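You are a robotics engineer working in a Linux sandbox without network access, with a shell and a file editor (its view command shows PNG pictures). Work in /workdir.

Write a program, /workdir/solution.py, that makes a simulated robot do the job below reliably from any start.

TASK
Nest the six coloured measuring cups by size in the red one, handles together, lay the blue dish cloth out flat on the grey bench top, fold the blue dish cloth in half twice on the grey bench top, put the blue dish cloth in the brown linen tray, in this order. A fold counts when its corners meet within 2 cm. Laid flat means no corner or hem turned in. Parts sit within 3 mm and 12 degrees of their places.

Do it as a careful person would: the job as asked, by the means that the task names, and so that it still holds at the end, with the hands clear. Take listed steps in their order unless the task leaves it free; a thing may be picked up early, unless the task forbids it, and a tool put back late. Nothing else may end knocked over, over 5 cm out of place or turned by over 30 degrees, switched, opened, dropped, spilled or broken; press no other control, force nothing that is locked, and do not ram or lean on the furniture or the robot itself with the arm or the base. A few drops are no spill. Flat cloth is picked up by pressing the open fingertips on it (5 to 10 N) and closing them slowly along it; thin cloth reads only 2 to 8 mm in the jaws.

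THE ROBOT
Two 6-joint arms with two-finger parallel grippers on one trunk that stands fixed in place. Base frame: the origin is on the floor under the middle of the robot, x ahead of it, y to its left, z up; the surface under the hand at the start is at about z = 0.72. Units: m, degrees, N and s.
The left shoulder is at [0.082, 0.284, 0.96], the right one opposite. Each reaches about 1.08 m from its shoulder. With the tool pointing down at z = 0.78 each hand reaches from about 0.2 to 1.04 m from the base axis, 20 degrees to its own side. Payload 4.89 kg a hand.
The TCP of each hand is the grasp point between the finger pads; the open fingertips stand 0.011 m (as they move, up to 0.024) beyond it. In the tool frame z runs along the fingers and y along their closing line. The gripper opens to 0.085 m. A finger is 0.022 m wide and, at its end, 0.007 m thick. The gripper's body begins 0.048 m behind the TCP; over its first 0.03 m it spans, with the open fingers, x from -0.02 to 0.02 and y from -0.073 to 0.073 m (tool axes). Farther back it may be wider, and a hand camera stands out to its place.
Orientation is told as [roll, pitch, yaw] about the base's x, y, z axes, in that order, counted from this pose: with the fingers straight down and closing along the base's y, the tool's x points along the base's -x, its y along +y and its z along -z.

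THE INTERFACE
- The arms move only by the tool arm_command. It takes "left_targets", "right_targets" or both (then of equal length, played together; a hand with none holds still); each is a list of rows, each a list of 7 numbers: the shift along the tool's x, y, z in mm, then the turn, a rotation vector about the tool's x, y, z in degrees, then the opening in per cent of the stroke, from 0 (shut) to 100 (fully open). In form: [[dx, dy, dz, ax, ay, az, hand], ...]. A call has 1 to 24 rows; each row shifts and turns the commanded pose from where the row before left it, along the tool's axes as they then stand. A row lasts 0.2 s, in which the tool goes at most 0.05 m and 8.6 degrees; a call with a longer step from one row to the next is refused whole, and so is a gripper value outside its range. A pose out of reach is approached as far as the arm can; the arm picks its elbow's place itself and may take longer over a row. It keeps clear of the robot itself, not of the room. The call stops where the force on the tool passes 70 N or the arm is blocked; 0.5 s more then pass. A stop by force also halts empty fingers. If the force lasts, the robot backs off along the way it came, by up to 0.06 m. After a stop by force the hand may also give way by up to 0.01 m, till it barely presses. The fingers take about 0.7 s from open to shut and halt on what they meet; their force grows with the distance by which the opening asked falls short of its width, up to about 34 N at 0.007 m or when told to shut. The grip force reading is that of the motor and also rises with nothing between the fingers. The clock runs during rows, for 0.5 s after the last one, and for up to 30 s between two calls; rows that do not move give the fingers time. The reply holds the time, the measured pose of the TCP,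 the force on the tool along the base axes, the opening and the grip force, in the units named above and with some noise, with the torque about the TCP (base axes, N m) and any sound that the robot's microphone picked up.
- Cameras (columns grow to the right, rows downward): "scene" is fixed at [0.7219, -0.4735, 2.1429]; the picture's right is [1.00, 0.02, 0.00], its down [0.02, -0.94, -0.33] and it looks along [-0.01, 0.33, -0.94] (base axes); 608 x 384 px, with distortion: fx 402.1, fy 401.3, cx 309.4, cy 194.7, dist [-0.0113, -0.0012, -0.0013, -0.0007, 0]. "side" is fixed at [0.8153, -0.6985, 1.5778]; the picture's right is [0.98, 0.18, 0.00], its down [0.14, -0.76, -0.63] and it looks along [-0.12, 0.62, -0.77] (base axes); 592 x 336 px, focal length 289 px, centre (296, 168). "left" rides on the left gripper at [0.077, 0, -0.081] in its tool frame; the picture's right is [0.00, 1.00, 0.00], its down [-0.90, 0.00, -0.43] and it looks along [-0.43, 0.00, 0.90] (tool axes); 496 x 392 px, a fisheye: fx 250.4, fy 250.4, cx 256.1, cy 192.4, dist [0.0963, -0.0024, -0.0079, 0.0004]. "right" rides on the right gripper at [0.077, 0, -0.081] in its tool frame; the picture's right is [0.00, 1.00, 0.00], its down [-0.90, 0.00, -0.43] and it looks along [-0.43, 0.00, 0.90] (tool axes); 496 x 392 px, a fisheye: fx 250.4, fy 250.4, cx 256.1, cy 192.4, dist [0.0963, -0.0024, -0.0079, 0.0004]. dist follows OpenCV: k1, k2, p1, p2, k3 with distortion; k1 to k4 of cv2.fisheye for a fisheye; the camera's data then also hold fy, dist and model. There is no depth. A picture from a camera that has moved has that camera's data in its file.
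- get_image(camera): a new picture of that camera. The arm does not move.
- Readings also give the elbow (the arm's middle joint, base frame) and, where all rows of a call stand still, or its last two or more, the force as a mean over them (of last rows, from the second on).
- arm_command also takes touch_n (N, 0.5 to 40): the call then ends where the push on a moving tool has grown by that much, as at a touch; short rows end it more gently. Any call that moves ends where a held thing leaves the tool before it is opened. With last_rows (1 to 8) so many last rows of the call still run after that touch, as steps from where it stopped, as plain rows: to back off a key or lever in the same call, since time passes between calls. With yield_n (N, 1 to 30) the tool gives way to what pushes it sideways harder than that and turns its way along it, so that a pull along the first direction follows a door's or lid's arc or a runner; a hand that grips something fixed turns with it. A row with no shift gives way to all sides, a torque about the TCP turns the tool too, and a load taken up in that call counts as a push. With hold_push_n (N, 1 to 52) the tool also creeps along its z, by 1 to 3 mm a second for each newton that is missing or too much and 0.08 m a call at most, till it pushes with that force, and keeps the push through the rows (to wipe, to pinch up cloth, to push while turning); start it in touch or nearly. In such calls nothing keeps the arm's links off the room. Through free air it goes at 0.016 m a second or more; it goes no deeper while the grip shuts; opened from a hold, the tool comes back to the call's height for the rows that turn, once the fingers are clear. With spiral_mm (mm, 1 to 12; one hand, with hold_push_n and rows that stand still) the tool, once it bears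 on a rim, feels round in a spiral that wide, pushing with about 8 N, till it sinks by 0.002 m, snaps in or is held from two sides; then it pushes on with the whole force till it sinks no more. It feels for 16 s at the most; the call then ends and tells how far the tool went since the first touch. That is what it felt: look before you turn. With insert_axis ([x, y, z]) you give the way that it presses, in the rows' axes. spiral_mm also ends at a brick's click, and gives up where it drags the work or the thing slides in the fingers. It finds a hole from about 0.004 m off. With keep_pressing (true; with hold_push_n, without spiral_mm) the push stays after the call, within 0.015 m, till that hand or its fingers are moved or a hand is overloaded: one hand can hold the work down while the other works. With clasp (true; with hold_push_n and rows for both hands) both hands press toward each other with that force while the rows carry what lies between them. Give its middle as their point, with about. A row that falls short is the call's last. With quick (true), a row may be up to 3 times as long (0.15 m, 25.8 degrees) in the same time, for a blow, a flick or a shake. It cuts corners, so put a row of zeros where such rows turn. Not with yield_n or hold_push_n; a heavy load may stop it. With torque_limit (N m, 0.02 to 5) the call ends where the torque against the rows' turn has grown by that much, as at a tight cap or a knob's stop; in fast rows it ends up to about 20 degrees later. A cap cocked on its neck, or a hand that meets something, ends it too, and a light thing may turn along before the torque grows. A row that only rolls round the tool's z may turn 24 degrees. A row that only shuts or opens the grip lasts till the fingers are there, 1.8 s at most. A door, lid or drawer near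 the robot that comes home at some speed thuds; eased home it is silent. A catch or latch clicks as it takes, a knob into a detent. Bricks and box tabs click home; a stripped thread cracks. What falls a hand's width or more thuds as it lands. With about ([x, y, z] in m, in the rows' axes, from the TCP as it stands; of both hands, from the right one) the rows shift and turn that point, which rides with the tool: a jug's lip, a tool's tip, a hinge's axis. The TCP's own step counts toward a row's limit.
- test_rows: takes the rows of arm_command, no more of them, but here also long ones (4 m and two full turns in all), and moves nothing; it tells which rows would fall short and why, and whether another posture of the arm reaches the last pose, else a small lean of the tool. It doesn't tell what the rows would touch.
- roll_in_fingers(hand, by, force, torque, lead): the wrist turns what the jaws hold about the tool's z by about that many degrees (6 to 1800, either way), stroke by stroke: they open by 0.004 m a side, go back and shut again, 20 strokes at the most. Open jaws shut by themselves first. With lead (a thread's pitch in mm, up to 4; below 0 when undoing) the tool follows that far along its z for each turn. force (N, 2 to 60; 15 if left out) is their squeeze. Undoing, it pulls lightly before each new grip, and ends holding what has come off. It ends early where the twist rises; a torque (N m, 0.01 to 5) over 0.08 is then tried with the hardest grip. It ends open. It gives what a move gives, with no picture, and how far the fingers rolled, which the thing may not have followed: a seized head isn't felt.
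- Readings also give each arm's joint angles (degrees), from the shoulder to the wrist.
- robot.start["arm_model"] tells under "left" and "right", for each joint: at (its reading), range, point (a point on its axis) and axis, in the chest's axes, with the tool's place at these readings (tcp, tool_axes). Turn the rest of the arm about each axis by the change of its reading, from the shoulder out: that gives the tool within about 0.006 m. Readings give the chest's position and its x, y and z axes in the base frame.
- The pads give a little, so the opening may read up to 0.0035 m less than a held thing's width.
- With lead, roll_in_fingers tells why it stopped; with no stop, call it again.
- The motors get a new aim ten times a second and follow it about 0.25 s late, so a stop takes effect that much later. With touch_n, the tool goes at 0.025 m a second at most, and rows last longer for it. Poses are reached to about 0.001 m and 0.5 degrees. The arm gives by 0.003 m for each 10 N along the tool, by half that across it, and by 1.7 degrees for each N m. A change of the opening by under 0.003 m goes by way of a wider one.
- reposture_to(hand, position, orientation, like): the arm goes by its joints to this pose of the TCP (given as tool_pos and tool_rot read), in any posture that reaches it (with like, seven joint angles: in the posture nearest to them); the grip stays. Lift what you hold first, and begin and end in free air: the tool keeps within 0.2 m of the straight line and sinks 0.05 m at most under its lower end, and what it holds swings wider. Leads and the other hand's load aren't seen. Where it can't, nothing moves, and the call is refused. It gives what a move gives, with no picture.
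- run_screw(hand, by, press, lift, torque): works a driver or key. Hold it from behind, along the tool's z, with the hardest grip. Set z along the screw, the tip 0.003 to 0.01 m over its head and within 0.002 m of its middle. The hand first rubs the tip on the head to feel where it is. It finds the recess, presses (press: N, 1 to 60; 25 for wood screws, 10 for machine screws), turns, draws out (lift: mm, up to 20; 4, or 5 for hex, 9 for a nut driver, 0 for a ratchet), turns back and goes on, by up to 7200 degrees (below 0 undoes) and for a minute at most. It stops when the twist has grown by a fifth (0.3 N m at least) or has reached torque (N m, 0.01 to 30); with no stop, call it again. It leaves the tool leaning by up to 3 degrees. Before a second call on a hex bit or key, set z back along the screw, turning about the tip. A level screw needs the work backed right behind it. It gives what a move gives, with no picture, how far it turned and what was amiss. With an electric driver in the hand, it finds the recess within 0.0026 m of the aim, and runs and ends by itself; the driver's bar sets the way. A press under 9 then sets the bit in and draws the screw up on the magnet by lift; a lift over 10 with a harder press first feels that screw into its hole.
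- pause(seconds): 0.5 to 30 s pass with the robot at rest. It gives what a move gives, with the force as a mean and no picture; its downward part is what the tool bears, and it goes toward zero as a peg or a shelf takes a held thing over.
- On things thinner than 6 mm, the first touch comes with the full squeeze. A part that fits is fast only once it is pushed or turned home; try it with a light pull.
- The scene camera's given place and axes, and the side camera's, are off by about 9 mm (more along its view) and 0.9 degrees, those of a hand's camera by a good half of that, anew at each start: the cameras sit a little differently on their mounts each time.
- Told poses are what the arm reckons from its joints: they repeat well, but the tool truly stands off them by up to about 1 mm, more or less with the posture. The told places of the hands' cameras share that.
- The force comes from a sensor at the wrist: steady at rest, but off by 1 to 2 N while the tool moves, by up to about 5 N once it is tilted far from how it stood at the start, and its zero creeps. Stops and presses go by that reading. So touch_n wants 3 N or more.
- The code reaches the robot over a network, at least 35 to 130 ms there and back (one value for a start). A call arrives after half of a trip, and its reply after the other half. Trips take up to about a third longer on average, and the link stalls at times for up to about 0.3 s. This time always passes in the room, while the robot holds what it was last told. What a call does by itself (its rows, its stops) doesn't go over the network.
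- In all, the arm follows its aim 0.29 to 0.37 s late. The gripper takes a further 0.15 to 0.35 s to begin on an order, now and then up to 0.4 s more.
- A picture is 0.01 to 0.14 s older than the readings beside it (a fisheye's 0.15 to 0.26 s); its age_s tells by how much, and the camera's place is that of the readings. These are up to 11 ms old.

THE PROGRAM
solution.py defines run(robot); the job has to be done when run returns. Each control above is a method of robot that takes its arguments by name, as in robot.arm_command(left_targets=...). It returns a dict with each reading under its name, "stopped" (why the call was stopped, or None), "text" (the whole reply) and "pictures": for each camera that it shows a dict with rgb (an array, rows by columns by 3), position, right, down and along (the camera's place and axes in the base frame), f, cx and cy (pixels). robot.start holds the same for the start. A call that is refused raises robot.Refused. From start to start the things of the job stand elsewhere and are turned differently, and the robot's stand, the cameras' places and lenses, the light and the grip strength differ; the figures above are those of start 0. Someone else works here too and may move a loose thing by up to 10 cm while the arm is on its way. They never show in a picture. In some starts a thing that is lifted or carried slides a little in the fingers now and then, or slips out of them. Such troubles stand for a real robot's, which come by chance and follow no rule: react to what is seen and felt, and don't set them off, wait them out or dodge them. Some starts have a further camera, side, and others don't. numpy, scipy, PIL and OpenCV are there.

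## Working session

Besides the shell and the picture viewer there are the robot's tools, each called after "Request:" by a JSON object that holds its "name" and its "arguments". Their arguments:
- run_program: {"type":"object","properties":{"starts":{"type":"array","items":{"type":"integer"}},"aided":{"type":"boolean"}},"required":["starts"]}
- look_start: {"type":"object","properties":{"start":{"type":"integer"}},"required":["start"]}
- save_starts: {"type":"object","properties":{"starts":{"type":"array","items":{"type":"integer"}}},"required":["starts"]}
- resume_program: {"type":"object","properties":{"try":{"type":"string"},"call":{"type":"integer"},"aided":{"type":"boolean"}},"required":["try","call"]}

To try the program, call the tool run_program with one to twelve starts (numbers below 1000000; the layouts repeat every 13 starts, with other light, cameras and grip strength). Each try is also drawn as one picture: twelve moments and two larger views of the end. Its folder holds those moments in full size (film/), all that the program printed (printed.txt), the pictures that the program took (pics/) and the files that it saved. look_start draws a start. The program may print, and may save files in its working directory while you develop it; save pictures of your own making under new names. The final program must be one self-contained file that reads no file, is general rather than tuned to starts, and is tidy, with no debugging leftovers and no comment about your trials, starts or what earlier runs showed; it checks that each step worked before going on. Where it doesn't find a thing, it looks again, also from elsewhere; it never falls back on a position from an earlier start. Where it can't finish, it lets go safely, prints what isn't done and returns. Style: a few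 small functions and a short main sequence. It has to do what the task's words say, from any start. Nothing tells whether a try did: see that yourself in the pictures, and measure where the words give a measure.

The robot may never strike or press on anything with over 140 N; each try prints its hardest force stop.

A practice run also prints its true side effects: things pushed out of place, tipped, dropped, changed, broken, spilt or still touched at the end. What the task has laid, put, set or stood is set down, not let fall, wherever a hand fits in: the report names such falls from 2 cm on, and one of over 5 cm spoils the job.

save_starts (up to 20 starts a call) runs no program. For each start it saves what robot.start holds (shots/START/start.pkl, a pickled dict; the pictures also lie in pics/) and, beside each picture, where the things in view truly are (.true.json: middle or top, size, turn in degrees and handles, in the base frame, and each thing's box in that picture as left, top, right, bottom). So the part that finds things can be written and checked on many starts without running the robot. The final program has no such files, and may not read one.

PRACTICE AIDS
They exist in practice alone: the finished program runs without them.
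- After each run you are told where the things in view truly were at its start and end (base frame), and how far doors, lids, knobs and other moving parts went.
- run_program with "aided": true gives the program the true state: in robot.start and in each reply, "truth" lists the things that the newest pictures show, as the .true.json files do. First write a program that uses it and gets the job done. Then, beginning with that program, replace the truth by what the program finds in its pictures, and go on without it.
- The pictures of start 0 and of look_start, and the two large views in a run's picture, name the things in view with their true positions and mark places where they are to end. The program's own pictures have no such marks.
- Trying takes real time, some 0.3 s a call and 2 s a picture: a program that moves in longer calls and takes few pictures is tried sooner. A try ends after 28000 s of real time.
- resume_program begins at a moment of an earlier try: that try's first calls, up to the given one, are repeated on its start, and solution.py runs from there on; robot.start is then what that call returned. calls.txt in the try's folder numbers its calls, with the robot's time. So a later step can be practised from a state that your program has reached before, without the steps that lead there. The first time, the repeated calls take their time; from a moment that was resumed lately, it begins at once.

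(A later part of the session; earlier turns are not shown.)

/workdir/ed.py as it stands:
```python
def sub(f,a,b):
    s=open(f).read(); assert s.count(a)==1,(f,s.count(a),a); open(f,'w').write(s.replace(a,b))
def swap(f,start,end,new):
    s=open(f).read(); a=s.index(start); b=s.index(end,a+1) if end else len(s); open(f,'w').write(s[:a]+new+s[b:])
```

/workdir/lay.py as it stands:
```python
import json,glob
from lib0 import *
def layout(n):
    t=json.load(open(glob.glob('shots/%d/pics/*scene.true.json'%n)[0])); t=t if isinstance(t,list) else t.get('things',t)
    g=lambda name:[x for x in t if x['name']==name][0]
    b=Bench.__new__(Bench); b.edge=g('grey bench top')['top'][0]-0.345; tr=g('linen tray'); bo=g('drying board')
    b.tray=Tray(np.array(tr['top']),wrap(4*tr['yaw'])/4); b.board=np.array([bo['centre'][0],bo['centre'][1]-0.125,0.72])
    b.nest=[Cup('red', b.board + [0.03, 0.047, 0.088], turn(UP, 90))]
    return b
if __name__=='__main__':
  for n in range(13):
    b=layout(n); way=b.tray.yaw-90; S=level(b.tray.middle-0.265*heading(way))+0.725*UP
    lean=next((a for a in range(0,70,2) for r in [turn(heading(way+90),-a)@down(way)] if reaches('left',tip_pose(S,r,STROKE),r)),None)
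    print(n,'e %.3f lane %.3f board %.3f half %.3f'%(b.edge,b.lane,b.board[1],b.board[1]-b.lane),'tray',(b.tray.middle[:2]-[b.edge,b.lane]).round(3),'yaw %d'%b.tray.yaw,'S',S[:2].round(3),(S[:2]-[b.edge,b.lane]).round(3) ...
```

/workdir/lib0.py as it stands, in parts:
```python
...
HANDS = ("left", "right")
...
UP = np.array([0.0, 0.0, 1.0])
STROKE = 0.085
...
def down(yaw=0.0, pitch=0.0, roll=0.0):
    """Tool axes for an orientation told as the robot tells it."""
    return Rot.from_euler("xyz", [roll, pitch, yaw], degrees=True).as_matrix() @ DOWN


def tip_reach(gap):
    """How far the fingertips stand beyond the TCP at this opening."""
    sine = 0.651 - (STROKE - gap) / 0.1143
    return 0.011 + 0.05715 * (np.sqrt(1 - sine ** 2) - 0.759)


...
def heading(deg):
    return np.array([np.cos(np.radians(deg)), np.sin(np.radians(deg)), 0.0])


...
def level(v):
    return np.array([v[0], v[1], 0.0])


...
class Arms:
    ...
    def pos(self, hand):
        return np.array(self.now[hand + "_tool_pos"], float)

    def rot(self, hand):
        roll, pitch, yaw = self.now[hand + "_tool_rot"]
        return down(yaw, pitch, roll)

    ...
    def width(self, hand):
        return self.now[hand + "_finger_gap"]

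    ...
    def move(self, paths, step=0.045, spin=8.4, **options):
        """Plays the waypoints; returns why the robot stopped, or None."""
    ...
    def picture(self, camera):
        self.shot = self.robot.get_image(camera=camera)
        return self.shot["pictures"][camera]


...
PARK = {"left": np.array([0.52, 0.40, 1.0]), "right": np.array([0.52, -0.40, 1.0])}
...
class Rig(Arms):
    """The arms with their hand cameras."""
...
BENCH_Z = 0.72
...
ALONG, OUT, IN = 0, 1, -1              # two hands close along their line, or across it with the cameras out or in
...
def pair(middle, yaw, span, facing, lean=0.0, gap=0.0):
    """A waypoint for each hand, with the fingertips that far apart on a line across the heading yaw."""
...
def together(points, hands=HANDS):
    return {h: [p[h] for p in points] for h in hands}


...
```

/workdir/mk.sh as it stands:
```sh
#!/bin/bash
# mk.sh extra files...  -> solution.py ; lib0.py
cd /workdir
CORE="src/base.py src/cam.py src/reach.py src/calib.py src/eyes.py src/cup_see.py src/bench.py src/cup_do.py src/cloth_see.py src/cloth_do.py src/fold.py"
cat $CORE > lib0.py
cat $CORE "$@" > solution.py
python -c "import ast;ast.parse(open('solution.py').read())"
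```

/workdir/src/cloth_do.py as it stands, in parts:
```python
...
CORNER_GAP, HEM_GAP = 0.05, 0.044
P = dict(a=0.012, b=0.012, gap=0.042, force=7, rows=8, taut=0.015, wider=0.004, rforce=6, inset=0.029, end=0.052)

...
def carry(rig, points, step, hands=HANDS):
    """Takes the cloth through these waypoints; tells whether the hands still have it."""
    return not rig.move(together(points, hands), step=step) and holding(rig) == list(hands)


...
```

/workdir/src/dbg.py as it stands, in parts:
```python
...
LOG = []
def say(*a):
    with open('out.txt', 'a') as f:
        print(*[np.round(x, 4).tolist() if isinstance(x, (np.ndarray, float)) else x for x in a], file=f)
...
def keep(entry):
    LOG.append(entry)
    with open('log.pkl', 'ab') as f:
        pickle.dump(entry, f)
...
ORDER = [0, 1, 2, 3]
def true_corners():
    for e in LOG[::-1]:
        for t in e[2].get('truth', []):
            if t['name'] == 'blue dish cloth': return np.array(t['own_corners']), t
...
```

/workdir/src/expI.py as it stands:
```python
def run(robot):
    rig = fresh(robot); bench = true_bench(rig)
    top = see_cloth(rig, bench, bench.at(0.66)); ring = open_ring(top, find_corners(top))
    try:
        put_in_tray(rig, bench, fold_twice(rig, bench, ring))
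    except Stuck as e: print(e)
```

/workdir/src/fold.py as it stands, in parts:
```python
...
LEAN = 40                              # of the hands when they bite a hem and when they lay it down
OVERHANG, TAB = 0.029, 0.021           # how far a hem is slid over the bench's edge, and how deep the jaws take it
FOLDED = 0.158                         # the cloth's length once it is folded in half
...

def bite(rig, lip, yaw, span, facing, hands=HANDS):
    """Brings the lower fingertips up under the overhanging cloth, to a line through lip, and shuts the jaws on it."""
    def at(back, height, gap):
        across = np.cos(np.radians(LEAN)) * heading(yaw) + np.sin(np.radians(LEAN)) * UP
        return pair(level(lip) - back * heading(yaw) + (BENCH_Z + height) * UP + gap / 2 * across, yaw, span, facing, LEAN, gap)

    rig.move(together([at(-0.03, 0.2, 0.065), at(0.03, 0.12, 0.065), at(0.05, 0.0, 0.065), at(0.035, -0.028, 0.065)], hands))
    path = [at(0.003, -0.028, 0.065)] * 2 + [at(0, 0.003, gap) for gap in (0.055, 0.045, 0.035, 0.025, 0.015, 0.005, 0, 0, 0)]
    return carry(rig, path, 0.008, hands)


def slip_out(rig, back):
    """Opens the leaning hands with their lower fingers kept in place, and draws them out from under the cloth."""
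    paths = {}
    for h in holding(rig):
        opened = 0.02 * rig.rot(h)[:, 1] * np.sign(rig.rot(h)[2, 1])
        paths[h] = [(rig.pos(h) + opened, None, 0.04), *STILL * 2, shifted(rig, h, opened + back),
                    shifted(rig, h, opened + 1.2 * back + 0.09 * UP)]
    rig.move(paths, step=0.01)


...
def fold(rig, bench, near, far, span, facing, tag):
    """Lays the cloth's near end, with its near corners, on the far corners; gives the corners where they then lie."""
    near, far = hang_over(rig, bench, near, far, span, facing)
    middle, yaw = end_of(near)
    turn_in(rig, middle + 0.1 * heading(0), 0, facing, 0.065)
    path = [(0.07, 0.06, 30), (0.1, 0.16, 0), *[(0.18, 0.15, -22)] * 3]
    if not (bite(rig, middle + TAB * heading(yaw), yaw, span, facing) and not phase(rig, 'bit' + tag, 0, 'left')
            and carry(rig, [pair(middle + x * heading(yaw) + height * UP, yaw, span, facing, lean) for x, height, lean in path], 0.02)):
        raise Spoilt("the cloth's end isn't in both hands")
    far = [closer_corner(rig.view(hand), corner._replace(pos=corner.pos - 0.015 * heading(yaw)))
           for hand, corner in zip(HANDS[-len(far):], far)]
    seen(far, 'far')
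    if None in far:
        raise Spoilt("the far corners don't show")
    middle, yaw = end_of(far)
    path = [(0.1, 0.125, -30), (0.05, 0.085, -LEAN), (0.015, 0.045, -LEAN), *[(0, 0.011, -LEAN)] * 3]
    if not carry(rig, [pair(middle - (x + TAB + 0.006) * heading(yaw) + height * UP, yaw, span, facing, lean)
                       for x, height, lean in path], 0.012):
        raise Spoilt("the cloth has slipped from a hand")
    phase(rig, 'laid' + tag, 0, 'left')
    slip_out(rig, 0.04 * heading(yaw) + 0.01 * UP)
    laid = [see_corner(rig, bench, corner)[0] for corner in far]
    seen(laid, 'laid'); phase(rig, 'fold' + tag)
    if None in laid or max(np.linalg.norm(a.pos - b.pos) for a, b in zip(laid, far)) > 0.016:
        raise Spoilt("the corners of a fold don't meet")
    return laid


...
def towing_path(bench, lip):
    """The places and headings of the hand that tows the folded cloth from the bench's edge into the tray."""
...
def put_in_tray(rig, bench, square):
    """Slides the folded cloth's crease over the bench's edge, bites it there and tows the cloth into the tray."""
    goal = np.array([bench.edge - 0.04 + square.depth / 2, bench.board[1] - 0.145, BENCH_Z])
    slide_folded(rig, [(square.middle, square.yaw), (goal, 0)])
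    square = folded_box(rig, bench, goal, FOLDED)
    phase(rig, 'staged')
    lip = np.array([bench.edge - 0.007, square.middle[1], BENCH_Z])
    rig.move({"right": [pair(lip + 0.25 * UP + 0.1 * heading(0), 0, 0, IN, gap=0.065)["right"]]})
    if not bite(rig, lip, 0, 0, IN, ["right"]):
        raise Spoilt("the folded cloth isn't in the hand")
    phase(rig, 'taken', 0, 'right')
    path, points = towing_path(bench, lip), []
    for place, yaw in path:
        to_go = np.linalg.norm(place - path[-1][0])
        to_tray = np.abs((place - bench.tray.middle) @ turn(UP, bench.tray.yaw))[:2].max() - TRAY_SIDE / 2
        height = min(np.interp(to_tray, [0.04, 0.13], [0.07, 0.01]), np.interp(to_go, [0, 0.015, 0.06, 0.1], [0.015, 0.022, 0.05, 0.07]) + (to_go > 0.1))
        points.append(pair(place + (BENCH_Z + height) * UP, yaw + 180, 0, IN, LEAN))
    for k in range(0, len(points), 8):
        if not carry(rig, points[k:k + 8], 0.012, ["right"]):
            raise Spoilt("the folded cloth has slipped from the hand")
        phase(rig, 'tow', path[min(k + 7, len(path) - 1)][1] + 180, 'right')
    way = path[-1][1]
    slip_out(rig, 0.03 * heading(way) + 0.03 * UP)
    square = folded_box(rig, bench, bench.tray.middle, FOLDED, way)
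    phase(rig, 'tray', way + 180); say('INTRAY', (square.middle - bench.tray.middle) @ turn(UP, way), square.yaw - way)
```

View /workdir/view/a.png

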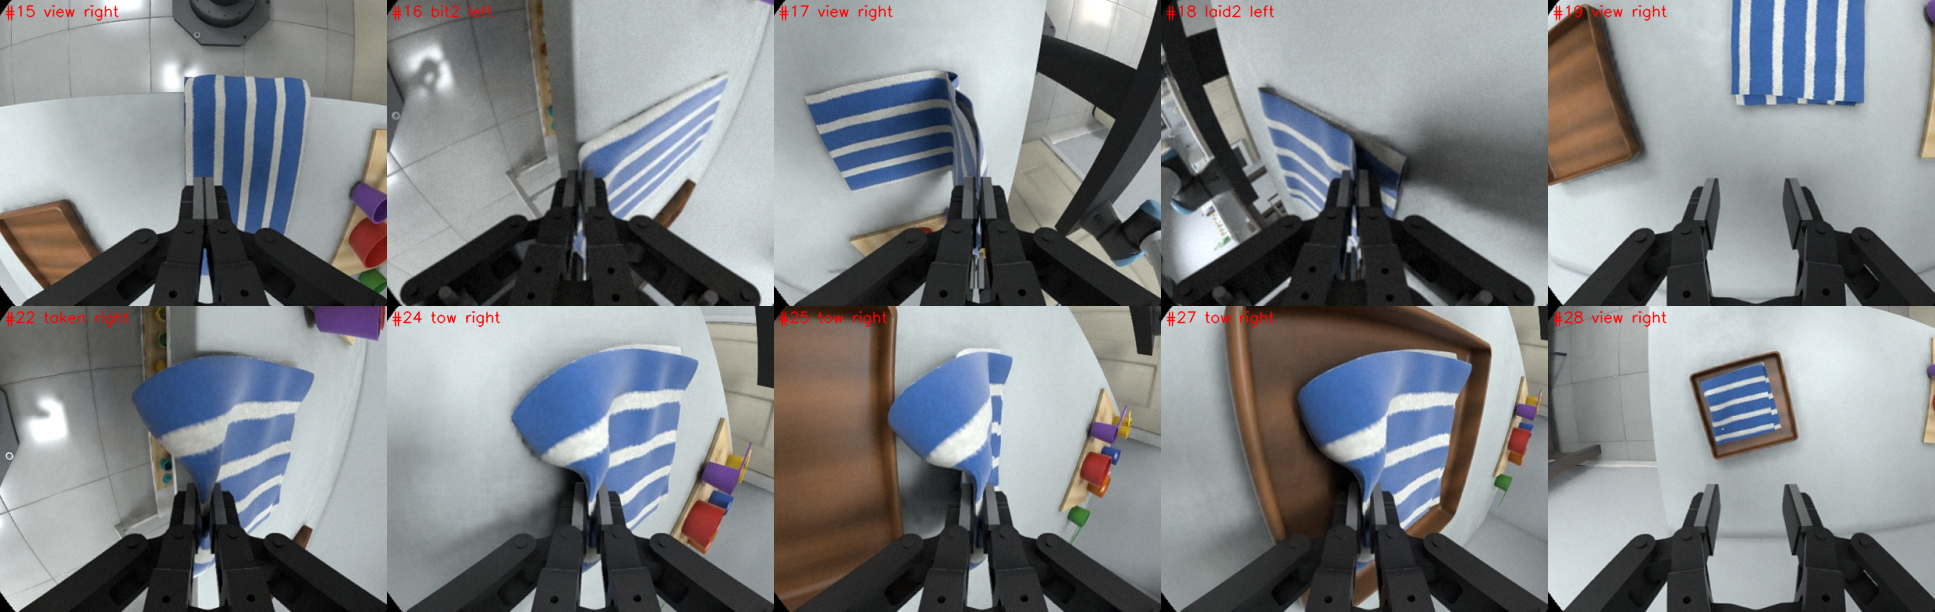

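```bash
cd /workdir
cat > src/expG.py <<'E'
def run(robot):
    rig = Rig(robot); first = True
    for e, lane in ((0.394, -0.07), (0.394, 0.0), (0.394, 0.07), (0.444, -0.07), (0.444, 0.07)):
      for name, span, facing, y, hands in (('f1', 0.293, IN, lane, HANDS), ('f2', 0.118, OUT, lane, HANDS), ('pack', 0, IN, lane + 0.06, ['right'])):
        rig.move({h: [pair(np.array([e + 0.1, lane, 0.95]), 0, 0.3, facing)[h] if h in hands else (PARK[h], down(), None)] for h in HANDS})
        line = []
        for lean in (25, 30, 35, 40):
            lip = np.array([e - 0.008, y, 0.72])
            def at(back, height, gap, lean=lean):
                across = np.cos(np.radians(lean)) * heading(0) + np.sin(np.radians(lean)) * UP
                return pair(lip - back * heading(0) + height * UP + gap / 2 * across, 0, span, facing, lean, gap)
            pts = [at(-0.03, 0.15, 0.08), at(0.03, 0.03, 0.08), at(0.04, -0.028, 0.08), at(0.011, -0.028, 0.08), at(0, 0.003, 0.06), at(0, 0.003, 0), at(-0.05, 0.06, 0, lean - 10), at(-0.08, 0.16, 0, 0)]
            rows = rig.rows(together(pts, hands), 0.5, 90)
            text = robot.test_rows(**{h + '_targets': r for h, r in rows.items()})['text']
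            say(e, lane, name, lean, text[:330])
E
./mk.sh src/dbg.py src/expG.py
```

```text
(no output)
```

Request:
{"name": "run_program", "arguments": {"starts": [6], "aided": true}}

```text
start 6: the program ran to its end; ended at 75 s after 75 calls; force stops 0; side effects: none; picture: runs/040_start6/film.png
truly, at the start (base frame, m): orange nesting cup middle [0.682, 0.491, 0.76], turned 75.0 degrees; yellow nesting cup middle [0.459, 0.408, 0.76], turned -128.0 degrees; green nesting cup middle [0.78, 0.254, 0.76], turned 40.0 degrees; blue nesting cup middle [0.573, 0.386, 0.76], turned -90.0 degrees; purple nesting cup middle [0.506, 0.228, 0.76], turned -131.0 degrees; blue dish cloth middle [0.64, -0.016, 0.744], its own corners [[0.579, -0.019, 0.721], [0.61, -0.12, 0.721], [0.645, -0.099, 0.721], [0.682, 0.144, 0.725]], 22% lying open; grey bench top top [0.739, 0.01, 0.72], turned -90.0 degrees; linen tray top [0.591, -0.346, 0.725], turned -65.0 degrees; red nesting cup middle [0.625, 0.295, 0.76], turned 90.0 degrees; drying board middle [0.594, 0.345, 0.726], turned -90.0 degrees; brown linen tray middle [0.591, -0.346, 0.735], turned -65.0 degrees
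truly, at the end (base frame, m): orange nesting cup middle [0.682, 0.491, 0.76], turned 75.0 degrees; yellow nesting cup middle [0.459, 0.408, 0.76], turned -128.0 degrees; green nesting cup middle [0.78, 0.254, 0.76], turned 40.0 degrees; blue nesting cup middle [0.573, 0.386, 0.76], turned -90.0 degrees; purple nesting cup middle [0.506, 0.228, 0.76], turned -131.0 degrees; blue dish cloth middle [0.64, -0.016, 0.744], its own corners [[0.579, -0.019, 0.721], [0.61, -0.12, 0.721], [0.645, -0.099, 0.721], [0.682, 0.144, 0.725]], 22% lying open; grey bench top top [0.739, 0.01, 0.72], turned -90.0 degrees; linen tray top [0.591, -0.346, 0.725], turned -65.0 degrees; drying board middle [0.594, 0.345, 0.726], turned -90.0 degrees; red nesting cup middle [0.625, 0.295, 0.76], turned 90.0 degrees; brown linen tray middle [0.591, -0.346, 0.735], turned -65.0 degrees
```

```bash
cd /workdir && cut -c1-260 runs/040_start6/out.txt | grep -v "^$" | head -70
```

```text
0.394 -0.07 f1 25 every row is in reach
0.394 -0.07 f1 30 every row is in reach
0.394 -0.07 f1 35 right hand would fall short: row 3 (row 3: the arm would meet the robot's body; short by 0.017 m and 0.0 degrees; another posture of the arm reaches the last pose)
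0.394 -0.07 f1 40 right hand would fall short: row 3, 4, 6 (row 3: the arm would meet the robot's body; short by 0.045 m and 0.0 degrees; another posture of the arm reaches the last pose)
0.394 -0.07 f2 25 every row is in reach
0.394 -0.07 f2 30 every row is in reach
0.394 -0.07 f2 35 right hand would fall short: row 4 (row 4: the arm would meet the robot's body; short by 0.019 m and 0.0 degrees; another posture of the arm reaches the last pose)
0.394 -0.07 f2 40 left hand would fall short: row 3, 4, 6 (row 3: the arm would meet the robot's body; short by 0.018 m and 0.0 degrees; another posture of the arm reaches the last pose)
right hand would fall short: row 3, 4, 6 (row 3: the arm would meet the robot's body; short by 0.021 m and 0.0 degrees; another posture of the arm reaches the la
0.394 -0.07 pack 25 every row is in reach
0.394 -0.07 pack 30 every row is in reach
0.394 -0.07 pack 35 every row is in reach
0.394 -0.07 pack 40 every row is in reach
0.394 0.0 f1 25 every row is in reach
0.394 0.0 f1 30 every row is in reach
0.394 0.0 f1 35 every row is in reach
0.394 0.0 f1 40 left hand would fall short: row 3, 4 (row 3: the arm would meet the robot's body; short by 0.004 m and 0.0 degrees; another posture of the arm reaches the last pose)
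right hand would fall short: row 4 (row 4: the arm would meet the robot's body; short by 0.023 m and 0.0 degrees; another posture of the arm reaches the last pose)
0.394 0.0 f2 25 every row is in reach
0.394 0.0 f2 30 every row is in reach
0.394 0.0 f2 35 right hand would fall short: row 3, 4 (row 3: the arm would meet the robot's body; short by 0.004 m and 0.0 degrees; another posture of the arm reaches the last pose)
0.394 0.0 f2 40 left hand would fall short: row 3, 4, 6 (row 3: the arm would meet the robot's body; short by 0.02 m and 0.0 degrees; another posture of the arm reaches the last pose)
right hand would fall short: row 3, 4, 6 (row 3: the arm would meet the robot's body; short by 0.022 m and 0.0 degrees; another posture of the arm reaches the las
0.394 0.0 pack 25 every row is in reach
0.394 0.0 pack 30 every row is in reach
0.394 0.0 pack 35 every row is in reach
0.394 0.0 pack 40 every row is in reach
0.394 0.07 f1 25 every row is in reach
0.394 0.07 f1 30 every row is in reach
0.394 0.07 f1 35 left hand would fall short: row 3 (row 3: the arm would meet the robot's body; short by 0.016 m and 0.0 degrees; another posture of the arm reaches the last pose)
0.394 0.07 f1 40 left hand would fall short: row 3, 4, 6 (row 3: the arm would meet the robot's body; short by 0.045 m and 0.0 degrees; another posture of the arm reaches the last pose)
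0.394 0.07 f2 25 every row is in reach
0.394 0.07 f2 30 every row is in reach
0.394 0.07 f2 35 left hand would fall short: row 3, 4 (row 3: the arm would meet the robot's body; short by 0.004 m and 0.0 degrees; another posture of the arm reaches the last pose)
0.394 0.07 f2 40 left hand would fall short: row 3, 4, 6 (row 3: the arm would meet the robot's body; short by 0.022 m and 0.0 degrees; another posture of the arm reaches the last pose)
right hand would fall short: row 3, 4, 6 (row 3: the arm would meet the robot's body; short by 0.02 m and 0.0 degrees; another posture of the arm reaches the las
0.394 0.07 pack 25 every row is in reach
0.394 0.07 pack 30 every row is in reach
0.394 0.07 pack 35 every row is in reach
0.394 0.07 pack 40 every row is in reach
0.444 -0.07 f1 25 every row is in reach
0.444 -0.07 f1 30 every row is in reach
0.444 -0.07 f1 35 every row is in reach
0.444 -0.07 f1 40 right hand would fall short: row 3 (row 3: the arm would meet the robot's body; short by 0.005 m and 0.0 degrees; another posture of the arm reaches the last pose)
0.444 -0.07 f2 25 every row is in reach
0.444 -0.07 f2 30 every row is in reach
0.444 -0.07 f2 35 every row is in reach
0.444 -0.07 f2 40 right hand would fall short: row 3 (row 3: the arm would meet the robot's body; short by 0.005 m and 0.0 degrees; another posture of the arm reaches the last pose)
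0.444 -0.07 pack 25 every row is in reach
0.444 -0.07 pack 30 every row is in reach
0.444 -0.07 pack 35 every row is in reach
0.444 -0.07 pack 40 every row is in reach
0.444 0.07 f1 25 every row is in reach
0.444 0.07 f1 30 every row is in reach
0.444 0.07 f1 35 every row is in reach
0.444 0.07 f1 40 left hand would fall short: row 3 (row 3: the arm would meet the robot's body; short by 0.006 m and 0.0 degrees; another posture of the arm reaches the last pose)
0.444 0.07 f2 25 every row is in reach
0.444 0.07 f2 30 every row is in reach
0.444 0.07 f2 35 every row is in reach
0.444 0.07 f2 40 left hand would fall short: row 3 (row 3: the arm would meet the robot's body; short by 0.006 m and 0.0 degrees; another posture of the arm reaches the last pose)
0.444 0.07 pack 25 every row is in reach
0.444 0.07 pack 30 every row is in reach
0.444 0.07 pack 35 every row is in reach
0.444 0.07 pack 40 every row is in reach
```

```bash
cd /workdir && python - <<'E'
from ed import *
swap('src/fold.py','def bite(','def slip_out','''def bite(rig, lip, yaw, span, facing, lean, hands=HANDS):
    """Brings the lower fingertips up under the overhanging cloth, to a line through lip, and shuts the jaws on it."""
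    def at(back, height, gap):
        across = np.cos(np.radians(lean)) * heading(yaw) + np.sin(np.radians(lean)) * UP
        return pair(level(lip) - back * heading(yaw) + (BENCH_Z + height) * UP + gap / 2 * across, yaw, span, facing, lean, gap)

    rig.move(together([at(-0.03, 0.18, STROKE), at(0.04, 0.06, STROKE), *[at(0.042, -0.026, STROKE)] * 2], hands))
    path = [at(0.011, -0.026, STROKE)] * 2 + [at(0, 0.003, gap) for gap in (0.065, 0.055, 0.045, 0.035, 0.025, 0.015, 0.005, 0, 0, 0)]
    return carry(rig, path, 0.008, hands)


''')
sub('src/fold.py','bite(rig, middle + TAB * heading(yaw), yaw, span, facing)','bite(rig, middle + TAB * heading(yaw), yaw, span, facing, 30)')
sub('src/fold.py','bite(rig, lip, 0, 0, IN, ["right"])','bite(rig, lip, 0, 0, IN, 40, ["right"])')
sub('src/fold.py','[(0.07, 0.06, 30), (0.1, 0.16, 0)','[(0.07, 0.06, 25), (0.1, 0.16, 0)')
sub('src/fold.py','(x + TAB + 0.006)','(x + TAB + 0.002)')
sub('src/fold.py','yaw + 180, 0, IN, LEAN))','yaw + 180, 0, IN, 30))')
sub('src/fold.py','slip_out(rig, 0.03 * heading(way) + 0.03 * UP)','slip_out(rig, 0.022 * heading(way) + 0.035 * UP)')
sub('src/cloth_do.py','end=0.052','end=0.04')
E
./mk.sh src/dbg.py src/expI.py; cat tops.py fl.sh; ./fl.sh runs/036_start169 runs/036_start174 runs/036_start172 | cut -c1-170
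```

```text
import sys,glob,cv2,numpy as np
# tops.py OUT SCALE pattern rundirs : one row per run
out,scale,pat=sys.argv[1],float(sys.argv[2]),sys.argv[3]
rows=[]
for d in sys.argv[4:]:
    fs=sorted(f for p in pat.split(',') for f in glob.glob(d+'/top_*_'+p+'.png')); r=[]
    for f in fs:
        im=cv2.resize(cv2.imread(f),(int(281*scale),)*2,interpolation=cv2.INTER_AREA)
        cv2.putText(im,d.split('start')[-1]+' '+f.split('top_')[-1][:-4],(2,12),0,0.42,(0,0,255),1); r.append(im)
    if r: rows.append(np.hstack(r))
W=1900; lines=[]
for r in rows:
    for k in range(0,r.shape[1],W//r.shape[0]*r.shape[0]):
        part=r[:,k:k+W//r.shape[0]*r.shape[0]]
        if lines and lines[-1].shape[1]+part.shape[1]+8<=W and k==0: lines[-1]=np.hstack([lines[-1],np.full((part.shape[0],8,3),255,np.uint8),part])
        else: lines.append(part)
w=max(l.shape[1] for l in lines)
cv2.imwrite(out,np.vstack([np.pad(l,((0,2),(0,w-l.shape[1]),(0,0))) for l in lines]))
#!/bin/bash
# fl.sh rundirs : flattening only, short
for d in "$@"; do echo -n "== ${d##*start}"; sed -n '/^NESTED/,/^FLAT/p' $d/out.txt | sed 's/np.float64//g; s/[][(),{}]//g; s/'"'"'//g; s/ None//g; s/plan facing/F/' | awk '/^pinch/{printf " w%d/%d", $3*1000,$6*1000; next} /^smooth/{printf " smooth"; next} /^!!/{printf " !!"; next} /^FETCH/{printf " fetch"; next} /^SEE/{s=$0; sub(/.* open /,"",s); sub(/ span.* away/,"",s); printf "\n%s %s a%.2f %s", $2,$3,$8,s; next} /^CLOSE/{$1="";$3=""; printf "\n   C%s", $0}'; echo; done
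== 169
0 #26 a0.17 0.22 165 111 67 201 0.794 F 1 yaw -35 1 w6/3
1 #27 a0.39 0.44 301 307 154 236 0.762 F 1 yaw 67 1 w2/3
2 #28 a0.54 0.59 253 264 146 224 0.757 F 1 yaw 4 1 w0/5
3 #29 a0.56 0.61 252 258 148 236 0.752 F 1 yaw 62 1 w2/5 !! !!
4 #30 a0.58 0.62 228 264 146 241 0.75 F 1 yaw -36 1 w6/1
5 #32 a0.50 0.54 218 234 135 276 0.759 F 1 yaw 0 1 w2/1
6 #34 a0.39 0.41 243 253 72 237 0.756 F 1 yaw -1 1 w5/6
7 #35 a0.34 0.37 299 280 109 206 0.759 F 1 yaw -1 1 w6/7
8 #37 a0.46 0.48 320 260 153 227 0.755 F 1 yaw -29 1 w2/2
9 #38 a0.75 0.82 316 231 328 243 0.751 F 0 yaw -2 0 w2/2
10 #39 a0.92 0.98 315 327 335 315 0.729 F 0 yaw 0 0 w2/2
11 #40 a0.91 0.97 316 325 323 314 0.734 F 0 yaw 1 0 w2/4
12 #41 a0.93 0.99 316 326 329 317 0.731 F 0 yaw 0 0 w2/2
13 #42 a0.90 0.96 316 325 328 305 0.734 F 0 yaw 0 1 w2/1
14 #43 a0.90 0.98 306 331 333 305 0.731 F 0 yaw 1 0 w2/2
15 #44 a0.90 0.99 310 328 337 314 0.734 F 0 yaw 0 1 w2/1
16 #45 a0.92 0.98 314 337 335 307 0.734 F 0 yaw 3 0 w2/2
17 #46 a0.90 0.97 312 330 331 302 0.732 F 0 yaw 0 0 w2/2
== 174
0 #25 a0.20 0.23 186 93 32 230 0.787 F 1 yaw -43 1 w5/8
1 #26 a0.45 0.48 325 284 163 163 0.758 F 1 yaw -45 1 w2/6
2 #27 a0.51 0.55 270 243 160 175 0.755 F 1 yaw 79 1 w6/2
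3 #28 a0.72 0.76 266 219 274 265 0.751 F 0 yaw 22 1 w2/6
4 #29 a0.71 0.75 266 244 226 278 0.753 F 1 yaw 66 1 w5/6
5 #30 a0.73 0.78 259 258 266 271 0.744 F 0 yaw 1 0 w2/4
6 #31 a0.84 0.88 270 292 296 332 0.731 F 0 yaw 0 1 w4/4
7 #32 a0.81 0.85 237 334 268 332 0.742 F 0 yaw 0 0 w2/4
8 #33 a0.85 0.9 265 302 287 334 0.735 F 0 yaw -1 1 w6/4
9 #34 a0.82 0.88 233 311 264 336 0.75 F 0 yaw 1 0 w2/2
10 #35 a0.85 0.89 268 301 279 333 0.739 F 0 yaw 0 1 w5/6
11 #36 a0.87 0.91 238 309 319 337 0.742 F 0 yaw 3 0 w2/4
12 #37 a0.85 0.9 283 301 290 336 0.755 F 0 yaw 0 1 w2/8
13 #38 a0.86 0.9 243 310 320 335 0.745 F 0 yaw 2 0 w2/2
14 #39 a0.86 0.91 279 312 306 334 0.737 F 0 yaw 0 1 w2/5
15 #40 a0.90 0.95 301 306 320 334 0.737 F 0 yaw 0 0 w2/2
16 #41 a0.91 0.96 325 307 324 335 0.749 F 0 yaw 0 0 w2/2
== 172
0 #24 a0.20 0.24 197 97 49 225 0.784 F 1 yaw -1 1 w5/6
1 #26 a0.34 0.37 304 226 246 133 0.779 F 1 yaw 0 1 w3/5
2 #28 a0.41 0.43 318 251 194 317 0.764 F 1 yaw -33 1 w8/2
3 #29 a0.75 0.78 302 267 264 252 0.76 F 0 yaw -7 0 w2/2
4 #30 a0.92 0.97 292 324 331 299 0.736 F 0 yaw 0 0 w2/2
5 #31 a0.95 0.99 296 330 335 308 0.73
   C #32  296 330 335 308 0.73 seen 323 2.5:1 5.0:0 12.5:38 -0.5:1
   C #36  297 331 320 308 0.735 seen 323 30.0:53 30.0:51 30.0:19 30.0:42
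   C #40  297 331 320 308 0.735 seen 323 30.0:53 30.0:51 30.0:19 30.0:42
6 #44 a0.94 0.97 297 331 320 308 0.735 F 1 yaw -90 1 w3/2
7 #45 a0.85 0.9 282 331 267 308 0.741 F 0 yaw -1 0 w2/2
8 #46 a0.95 1.0 308 331 333 311 0.732
   C #47  308 331 333 311 0.732 seen 321 5.0:2 0.0:3 12.0:33 0.5:3
   C #51  327 332 335 328 0.742 seen 332 3.5:1 0.5:2 20.0:13 1.0:2
9 #55 a0.97 1.0 327 332 335 328 0.742 F 1 yaw 88 1 w2/2
10 #56 a0.88 0.89 337 268 327 270 0.733 F 0 yaw 0 0 w2/2
11 #57 a0.96 1.0 321 334 334 316 0.727
   C #58  321 334 334 316 0.727 seen 331 20.5:23 2.0:2 2.0:0 1.0:1
   C #62  316 334 334 312 0.732 seen 331 23.0:27 2.0:2 2.0:1 1.5:1
12 #66 a0.95 1.0 316 334 334 312 0.732 F 1 yaw -91 1 w2/2
13 #67 a0.83 0.88 255 318 271 316 0.742 F 0 yaw 0 1 w1/3
14 #68 a0.75 0.8 215 329 267 304 0.752 F 1 yaw 5 1 w1/5
```

Request:
{"name": "resume_program", "arguments": {"try": "008_start8", "call": 42, "aided": true}}

```text
start 8: the program ran to its end; ended at 278 s after 68 calls; force stops 0; side effects: striped cloth is still touched; picture: runs/041_start8/film.png
truly, at the start (base frame, m): orange nesting cup middle [0.727, 0.342, 0.76], turned -90.0 degrees; yellow nesting cup middle [0.509, 0.376, 0.76], turned -108.0 degrees; green nesting cup middle [0.874, 0.315, 0.748], turned -17.0 degrees; blue nesting cup middle [0.623, 0.336, 0.76], turned -90.0 degrees; purple nesting cup middle [0.552, 0.186, 0.76], turned 148.0 degrees; blue dish cloth middle [0.712, -0.09, 0.744], its own corners [[0.659, -0.12, 0.721], [0.708, -0.211, 0.721], [0.734, -0.145, 0.721], [0.715, 0.06, 0.721]], 23% lying open; grey bench top top [0.789, -0.04, 0.72], turned -90.0 degrees; linen tray top [0.728, -0.39, 0.725], turned -75.0 degrees; drying board middle [0.644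, 0.295, 0.726], turned -90.0 degrees; red nesting cup middle [0.675, 0.245, 0.76], turned 90.0 degrees; brown linen tray middle [0.728, -0.39, 0.735], turned -75.0 degrees
truly, at the end (base frame, m): orange nesting cup middle [0.727, 0.342, 0.76], turned -90.0 degrees; yellow nesting cup middle [0.509, 0.376, 0.76], turned -108.0 degrees; green nesting cup middle [0.874, 0.315, 0.748], turned -17.0 degrees; blue nesting cup middle [0.623, 0.336, 0.76], turned -90.0 degrees; purple nesting cup middle [0.552, 0.186, 0.76], turned 148.0 degrees; blue dish cloth middle [0.477, 0.022, 0.726], its own corners [[0.501, -0.057, 0.74], [0.563, -0.05, 0.726], [0.55, -0.057, 0.722], [0.546, -0.056, 0.721]], 23% lying open; grey bench top top [0.789, -0.04, 0.72], turned -90.0 degrees; linen tray top [0.728, -0.39, 0.725], turned -75.0 degrees; drying board middle [0.644, 0.295, 0.726], turned -90.0 degrees; red nesting cup middle [0.675, 0.245, 0.76], turned 90.0 degrees
truly, parts that move: door lever turns from 0 (shut) to 40 (open) degrees: -0 at the start, -0 to -0 on the way, -0 at the end
the folded cloth isn't in the hand
```

```bash
cd /workdir && cat runs/041_start8/out.txt runs/041_start8/printed.txt | grep -v "^SEE\|^BOX" | cut -c1-150; python tops.py view/a.png 0.72 p,open runs/036_start169 runs/036_start174 runs/036_start172
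```

```text
FLAT [328, 327, 333, 330] 0.733 err [[-5, -5], [1, 3], [4, -2], [-1, -1]]
CN #4 near [0.513 0.1  ] yaw -1.5 fit 0.99 err [[0, -2]] [ 0.518 -0.235] yaw 4.1 fit 0.99 err [[-3, -4]]
CN #6 near [0.416 0.127] yaw -0.8 fit 0.99 err [[-3, -1]] [ 0.414 -0.207] yaw 1.1 fit 0.99 err [[-1, -5]]
PH #7 bit1   -318    0  24 | -319   10  14 | 319 [1.6, 1.6] 0.75 165.8
CN #9 far [0.746 0.121] yaw -0.5 fit 0.96 err [[3, -2]] [ 0.744 -0.201] yaw 0.2 fit 0.98 err [[2, 5]]
PH #10 laid1    -7    0  26 |  -12    6  23 | 26 [1.6, 1.6] 0.754 175.6
CN #12 laid [0.746 0.125] yaw -2.4 fit 0.99 err [[-3, 0], [-1, 3]] [ 0.739 -0.206] yaw -1.6 fit 0.97 err [[-3, 2], [2, -2]]
PH #12 fold1     2    3   2 |   -5    4   2 | 6 [39.6, 39.6] 0.733 187.5
CN #14 near [ 0.42  -0.126] yaw 0.9 fit 0.97 err [[-3, 2], [-5, -4]]
CN #15 near [ 0.417 -0.12 ] yaw 0.3 fit 0.98 err [[-3, 2], [-5, -3]]
PH #16 bit2    155   -5   2 |  152   -3   1 | -147   -1  13 | -158    7  33 | 315 [1.6, 3.2] 0.753 231.9
CN #17 far [ 0.741 -0.121] yaw 4.3 fit 0.98 err [[2, 3], [6, 2]]
PH #18 laid2     8   -3   3 |    4   -1   1 |  -14   -3  20 |    1    6  37 | 37 [1.6, 2.7] 0.758 241.2
CN #19 laid [ 0.749 -0.121] yaw -6.9 fit 0.58 err [[-7, -5], [5, 3], [10, 2]]
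PH #19 fold2    10   -2   2 |    5   -1   1 |  -39   -5  20 |   22    6   6 | 64 [39.6, 40.0] 0.759 249.8
PH #21 staged   10   -2   2 |    6    0   1 |  -39   -2  20 |   23    6   6 | 64 [39.6, 85.3] 0.759 266.5
the folded cloth isn't in the hand
```

View /workdir/view/a.png

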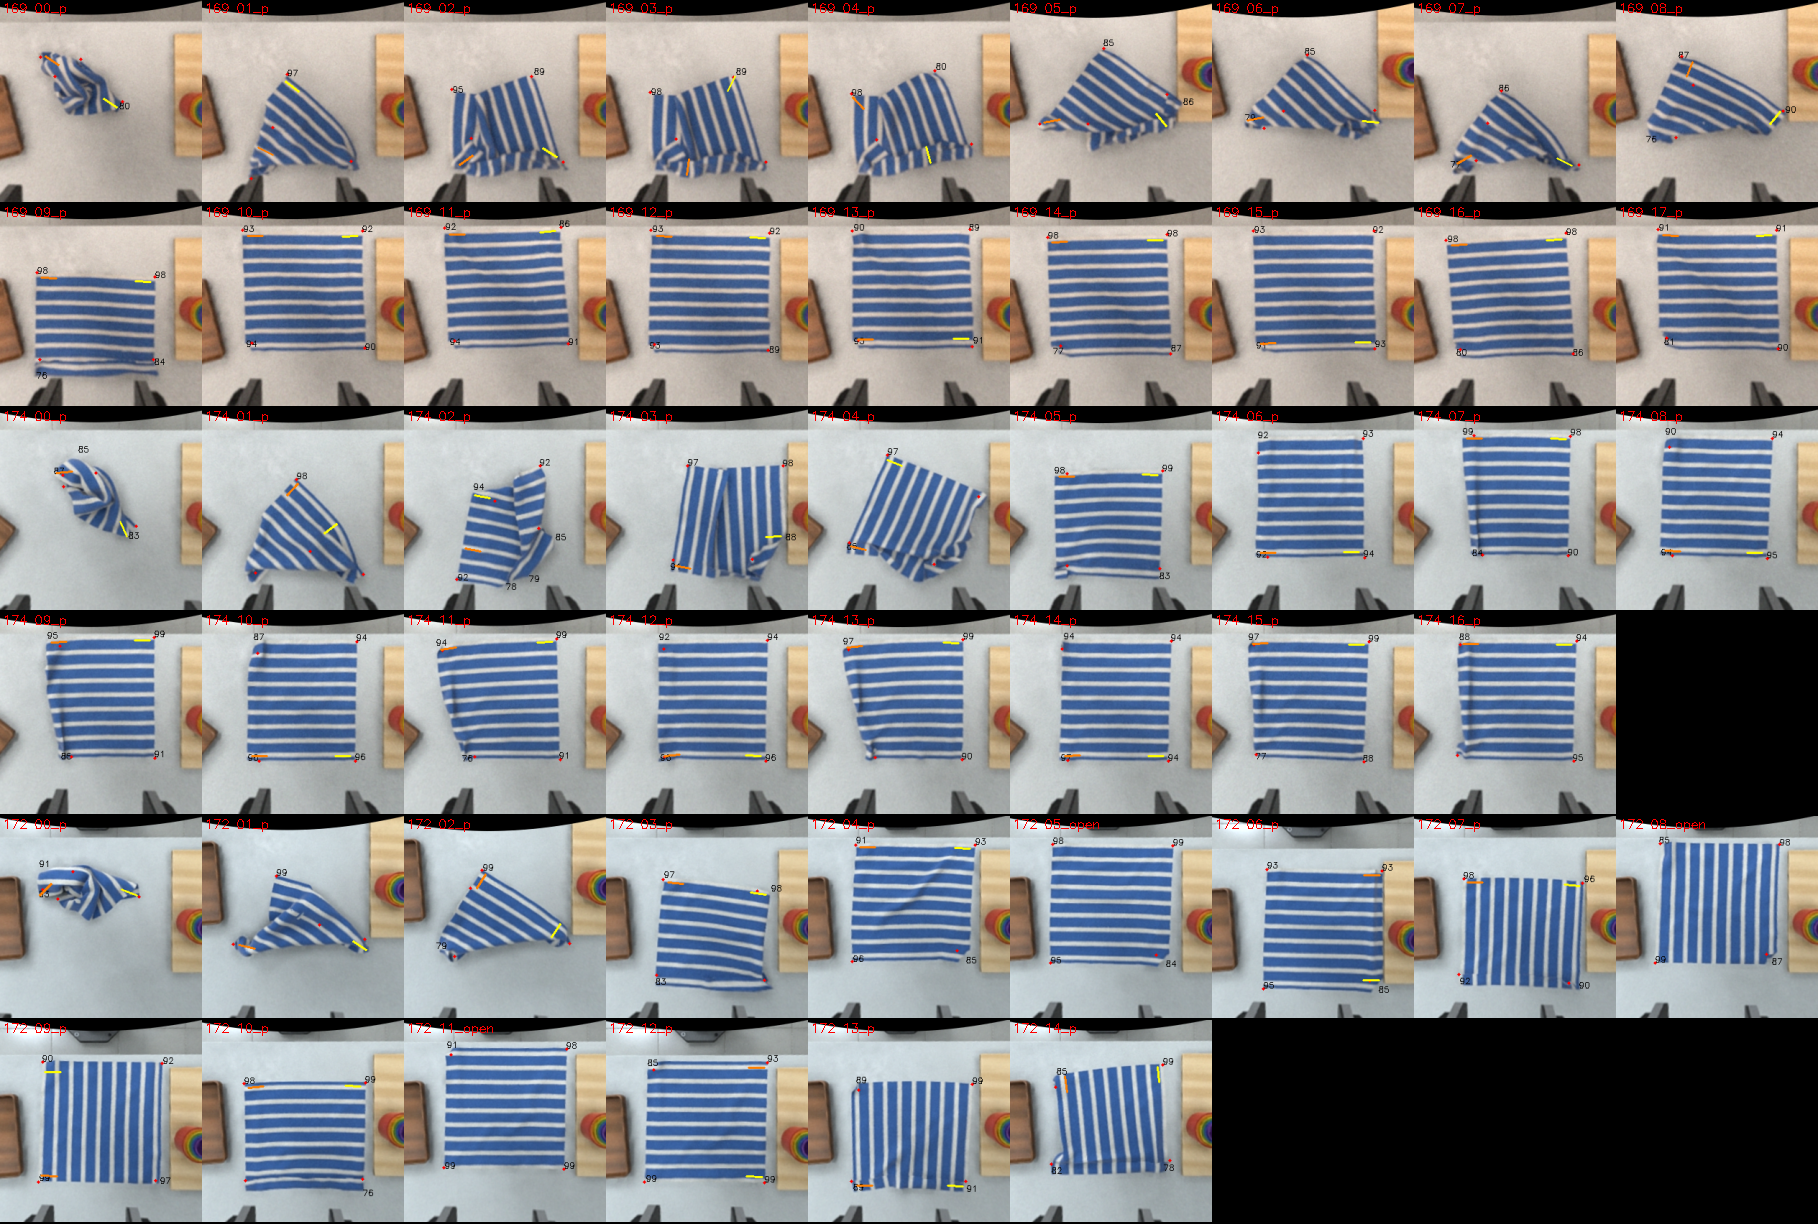

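```bash
cd /workdir
python - <<'E'
from ed import *
swap('src/fold.py','def bite(','def slip_out','''def bite(rig, hem, yaw, span, facing, lean, hands=HANDS, deeper=0.0):
    """Lifts the overhanging hem on the lower fingers, till it lies along their pads, and shuts the jaws on it."""
    def at(depth, height, gap=STROKE):
        across = np.cos(np.radians(lean)) * heading(yaw) + np.sin(np.radians(lean)) * UP
        return pair(level(hem) + depth * heading(yaw) + (BENCH_Z + height) * UP + gap / 2 * across, yaw, span, facing, lean, gap)

    rig.move(together([at(0.05, 0.18), at(-0.016, 0.06), *[at(-0.016, -0.029)] * 2], hands))
    for k, (depth, height) in enumerate([(0.013 + deeper, -0.029), (0.013 + deeper, -0.012), (0.024 + deeper, 0.014)]):
        rig.move(together([at(depth, height)] * 2, hands), step=0.008); tabs(rig, 'b%d' % k, hands)
    held = carry(rig, [at(0.024 + deeper, 0.014, gap) for gap in (0.07, 0.055, 0.04, 0.03, 0.02, 0.01, 0, 0, 0)], 0.01, hands)
    tabs(rig, 'shut', hands)
    return held


''')
sub('src/fold.py','bite(rig, middle + TAB * heading(yaw), yaw, span, facing, 30)','bite(rig, middle, yaw, span, facing, P["lean"])')
sub('src/fold.py','OVERHANG, TAB = 0.029, 0.021','OVERHANG, TAB = 0.027, 0.022')
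sub('src/fold.py','bite(rig, lip, 0, 0, IN, 40, ["right"])','bite(rig, lip, 0, 0, IN, 40, ["right"], 0.01)')
sub('src/fold.py','lip = np.array([bench.edge - 0.007, square.middle[1], BENCH_Z])','lip = square.middle - square.depth / 2 * heading(0)')
sub('src/fold.py','towing_path(bench, lip), []','towing_path(bench, lip + 0.034 * heading(0)), []')
sub('src/fold.py','bench.edge - 0.04 + square.depth / 2','bench.edge - 0.042 + square.depth / 2')
sub('src/cloth_do.py','end=0.04','end=0.04, lean=30')
open('src/dbg.py','a').write('''
def tabs(rig, tag, hands=HANDS):
    """Corners near the hands: how far behind the lower fingertip, and how far off its pad."""
    rig.picture(hands[-1]); keep((tag, hands[-1], {**rig.now, **rig.shot}))
    if true_corners() is None: return
    oc = true_corners()[0][ORDER]; out = []
    for i, c in enumerate(oc):
        h = min(hands, key=lambda h: np.linalg.norm(rig.pos(h) - c)); r = rig.rot(h); n = r[:, 1] * np.sign(r[2, 1]); g = rig.width(h)
        d = c - (rig.pos(h) + tip_reach(min(g, STROKE)) * r[:, 2] - g / 2 * n)
        if np.linalg.norm(d) < 0.06: out.append('L%d s %3d off %3d side %3d z %3d |' % (i + 1, *np.round([-d @ r[:, 2] * 1000, d @ n * 1000, abs(d @ r[:, 0]) * 1000, c[2] * 1000 - 720])))
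    say('TAB #%d' % (len(LOG) - 1), '%-5s' % tag, *out, [round(rig.width(h) * 1000, 1) for h in hands])
''')
E
./mk.sh src/dbg.py src/expI.py
```

```text
(no output)
```

Request:
{"name": "resume_program", "arguments": {"try": "008_start8", "call": 42, "aided": true}}

```text
start 8: the program ran to its end; ended at 305 s after 97 calls; force stops 0; side effects: none; picture: runs/042_start8/film.png
truly, at the start (base frame, m): orange nesting cup middle [0.727, 0.342, 0.76], turned -90.0 degrees; yellow nesting cup middle [0.509, 0.376, 0.76], turned -108.0 degrees; green nesting cup middle [0.874, 0.315, 0.748], turned -17.0 degrees; blue nesting cup middle [0.623, 0.336, 0.76], turned -90.0 degrees; purple nesting cup middle [0.552, 0.186, 0.76], turned 148.0 degrees; blue dish cloth middle [0.712, -0.09, 0.744], its own corners [[0.659, -0.12, 0.721], [0.708, -0.211, 0.721], [0.734, -0.145, 0.721], [0.715, 0.06, 0.721]], 23% lying open; grey bench top top [0.789, -0.04, 0.72], turned -90.0 degrees; linen tray top [0.728, -0.39, 0.725], turned -75.0 degrees; drying board middle [0.644, 0.295, 0.726], turned -90.0 degrees; red nesting cup middle [0.675, 0.245, 0.76], turned 90.0 degrees; brown linen tray middle [0.728, -0.39, 0.735], turned -75.0 degrees
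truly, at the end (base frame, m): orange nesting cup middle [0.727, 0.342, 0.76], turned -90.0 degrees; yellow nesting cup middle [0.509, 0.376, 0.76], turned -108.0 degrees; green nesting cup middle [0.874, 0.315, 0.748], turned -17.0 degrees; blue nesting cup middle [0.623, 0.336, 0.76], turned -90.0 degrees; purple nesting cup middle [0.552, 0.186, 0.76], turned 148.0 degrees; blue dish cloth middle [0.728, -0.393, 0.73], its own corners [[0.782, -0.299, 0.73], [0.684, -0.406, 0.728], [0.778, -0.287, 0.729], [0.776, -0.284, 0.726]], 26% lying open; grey bench top top [0.789, -0.04, 0.72], turned -90.0 degrees; linen tray top [0.728, -0.39, 0.725], turned -75.0 degrees; drying board middle [0.644, 0.295, 0.726], turned -90.0 degrees; red nesting cup middle [0.675, 0.245, 0.76], turned 90.0 degrees; brown linen tray middle [0.728, -0.39, 0.735], turned -75.0 degrees
truly, parts that move: door lever turns from 0 (shut) to 40 (open) degrees: -0 at the start, -0 to -0 on the way, -0 at the end
```

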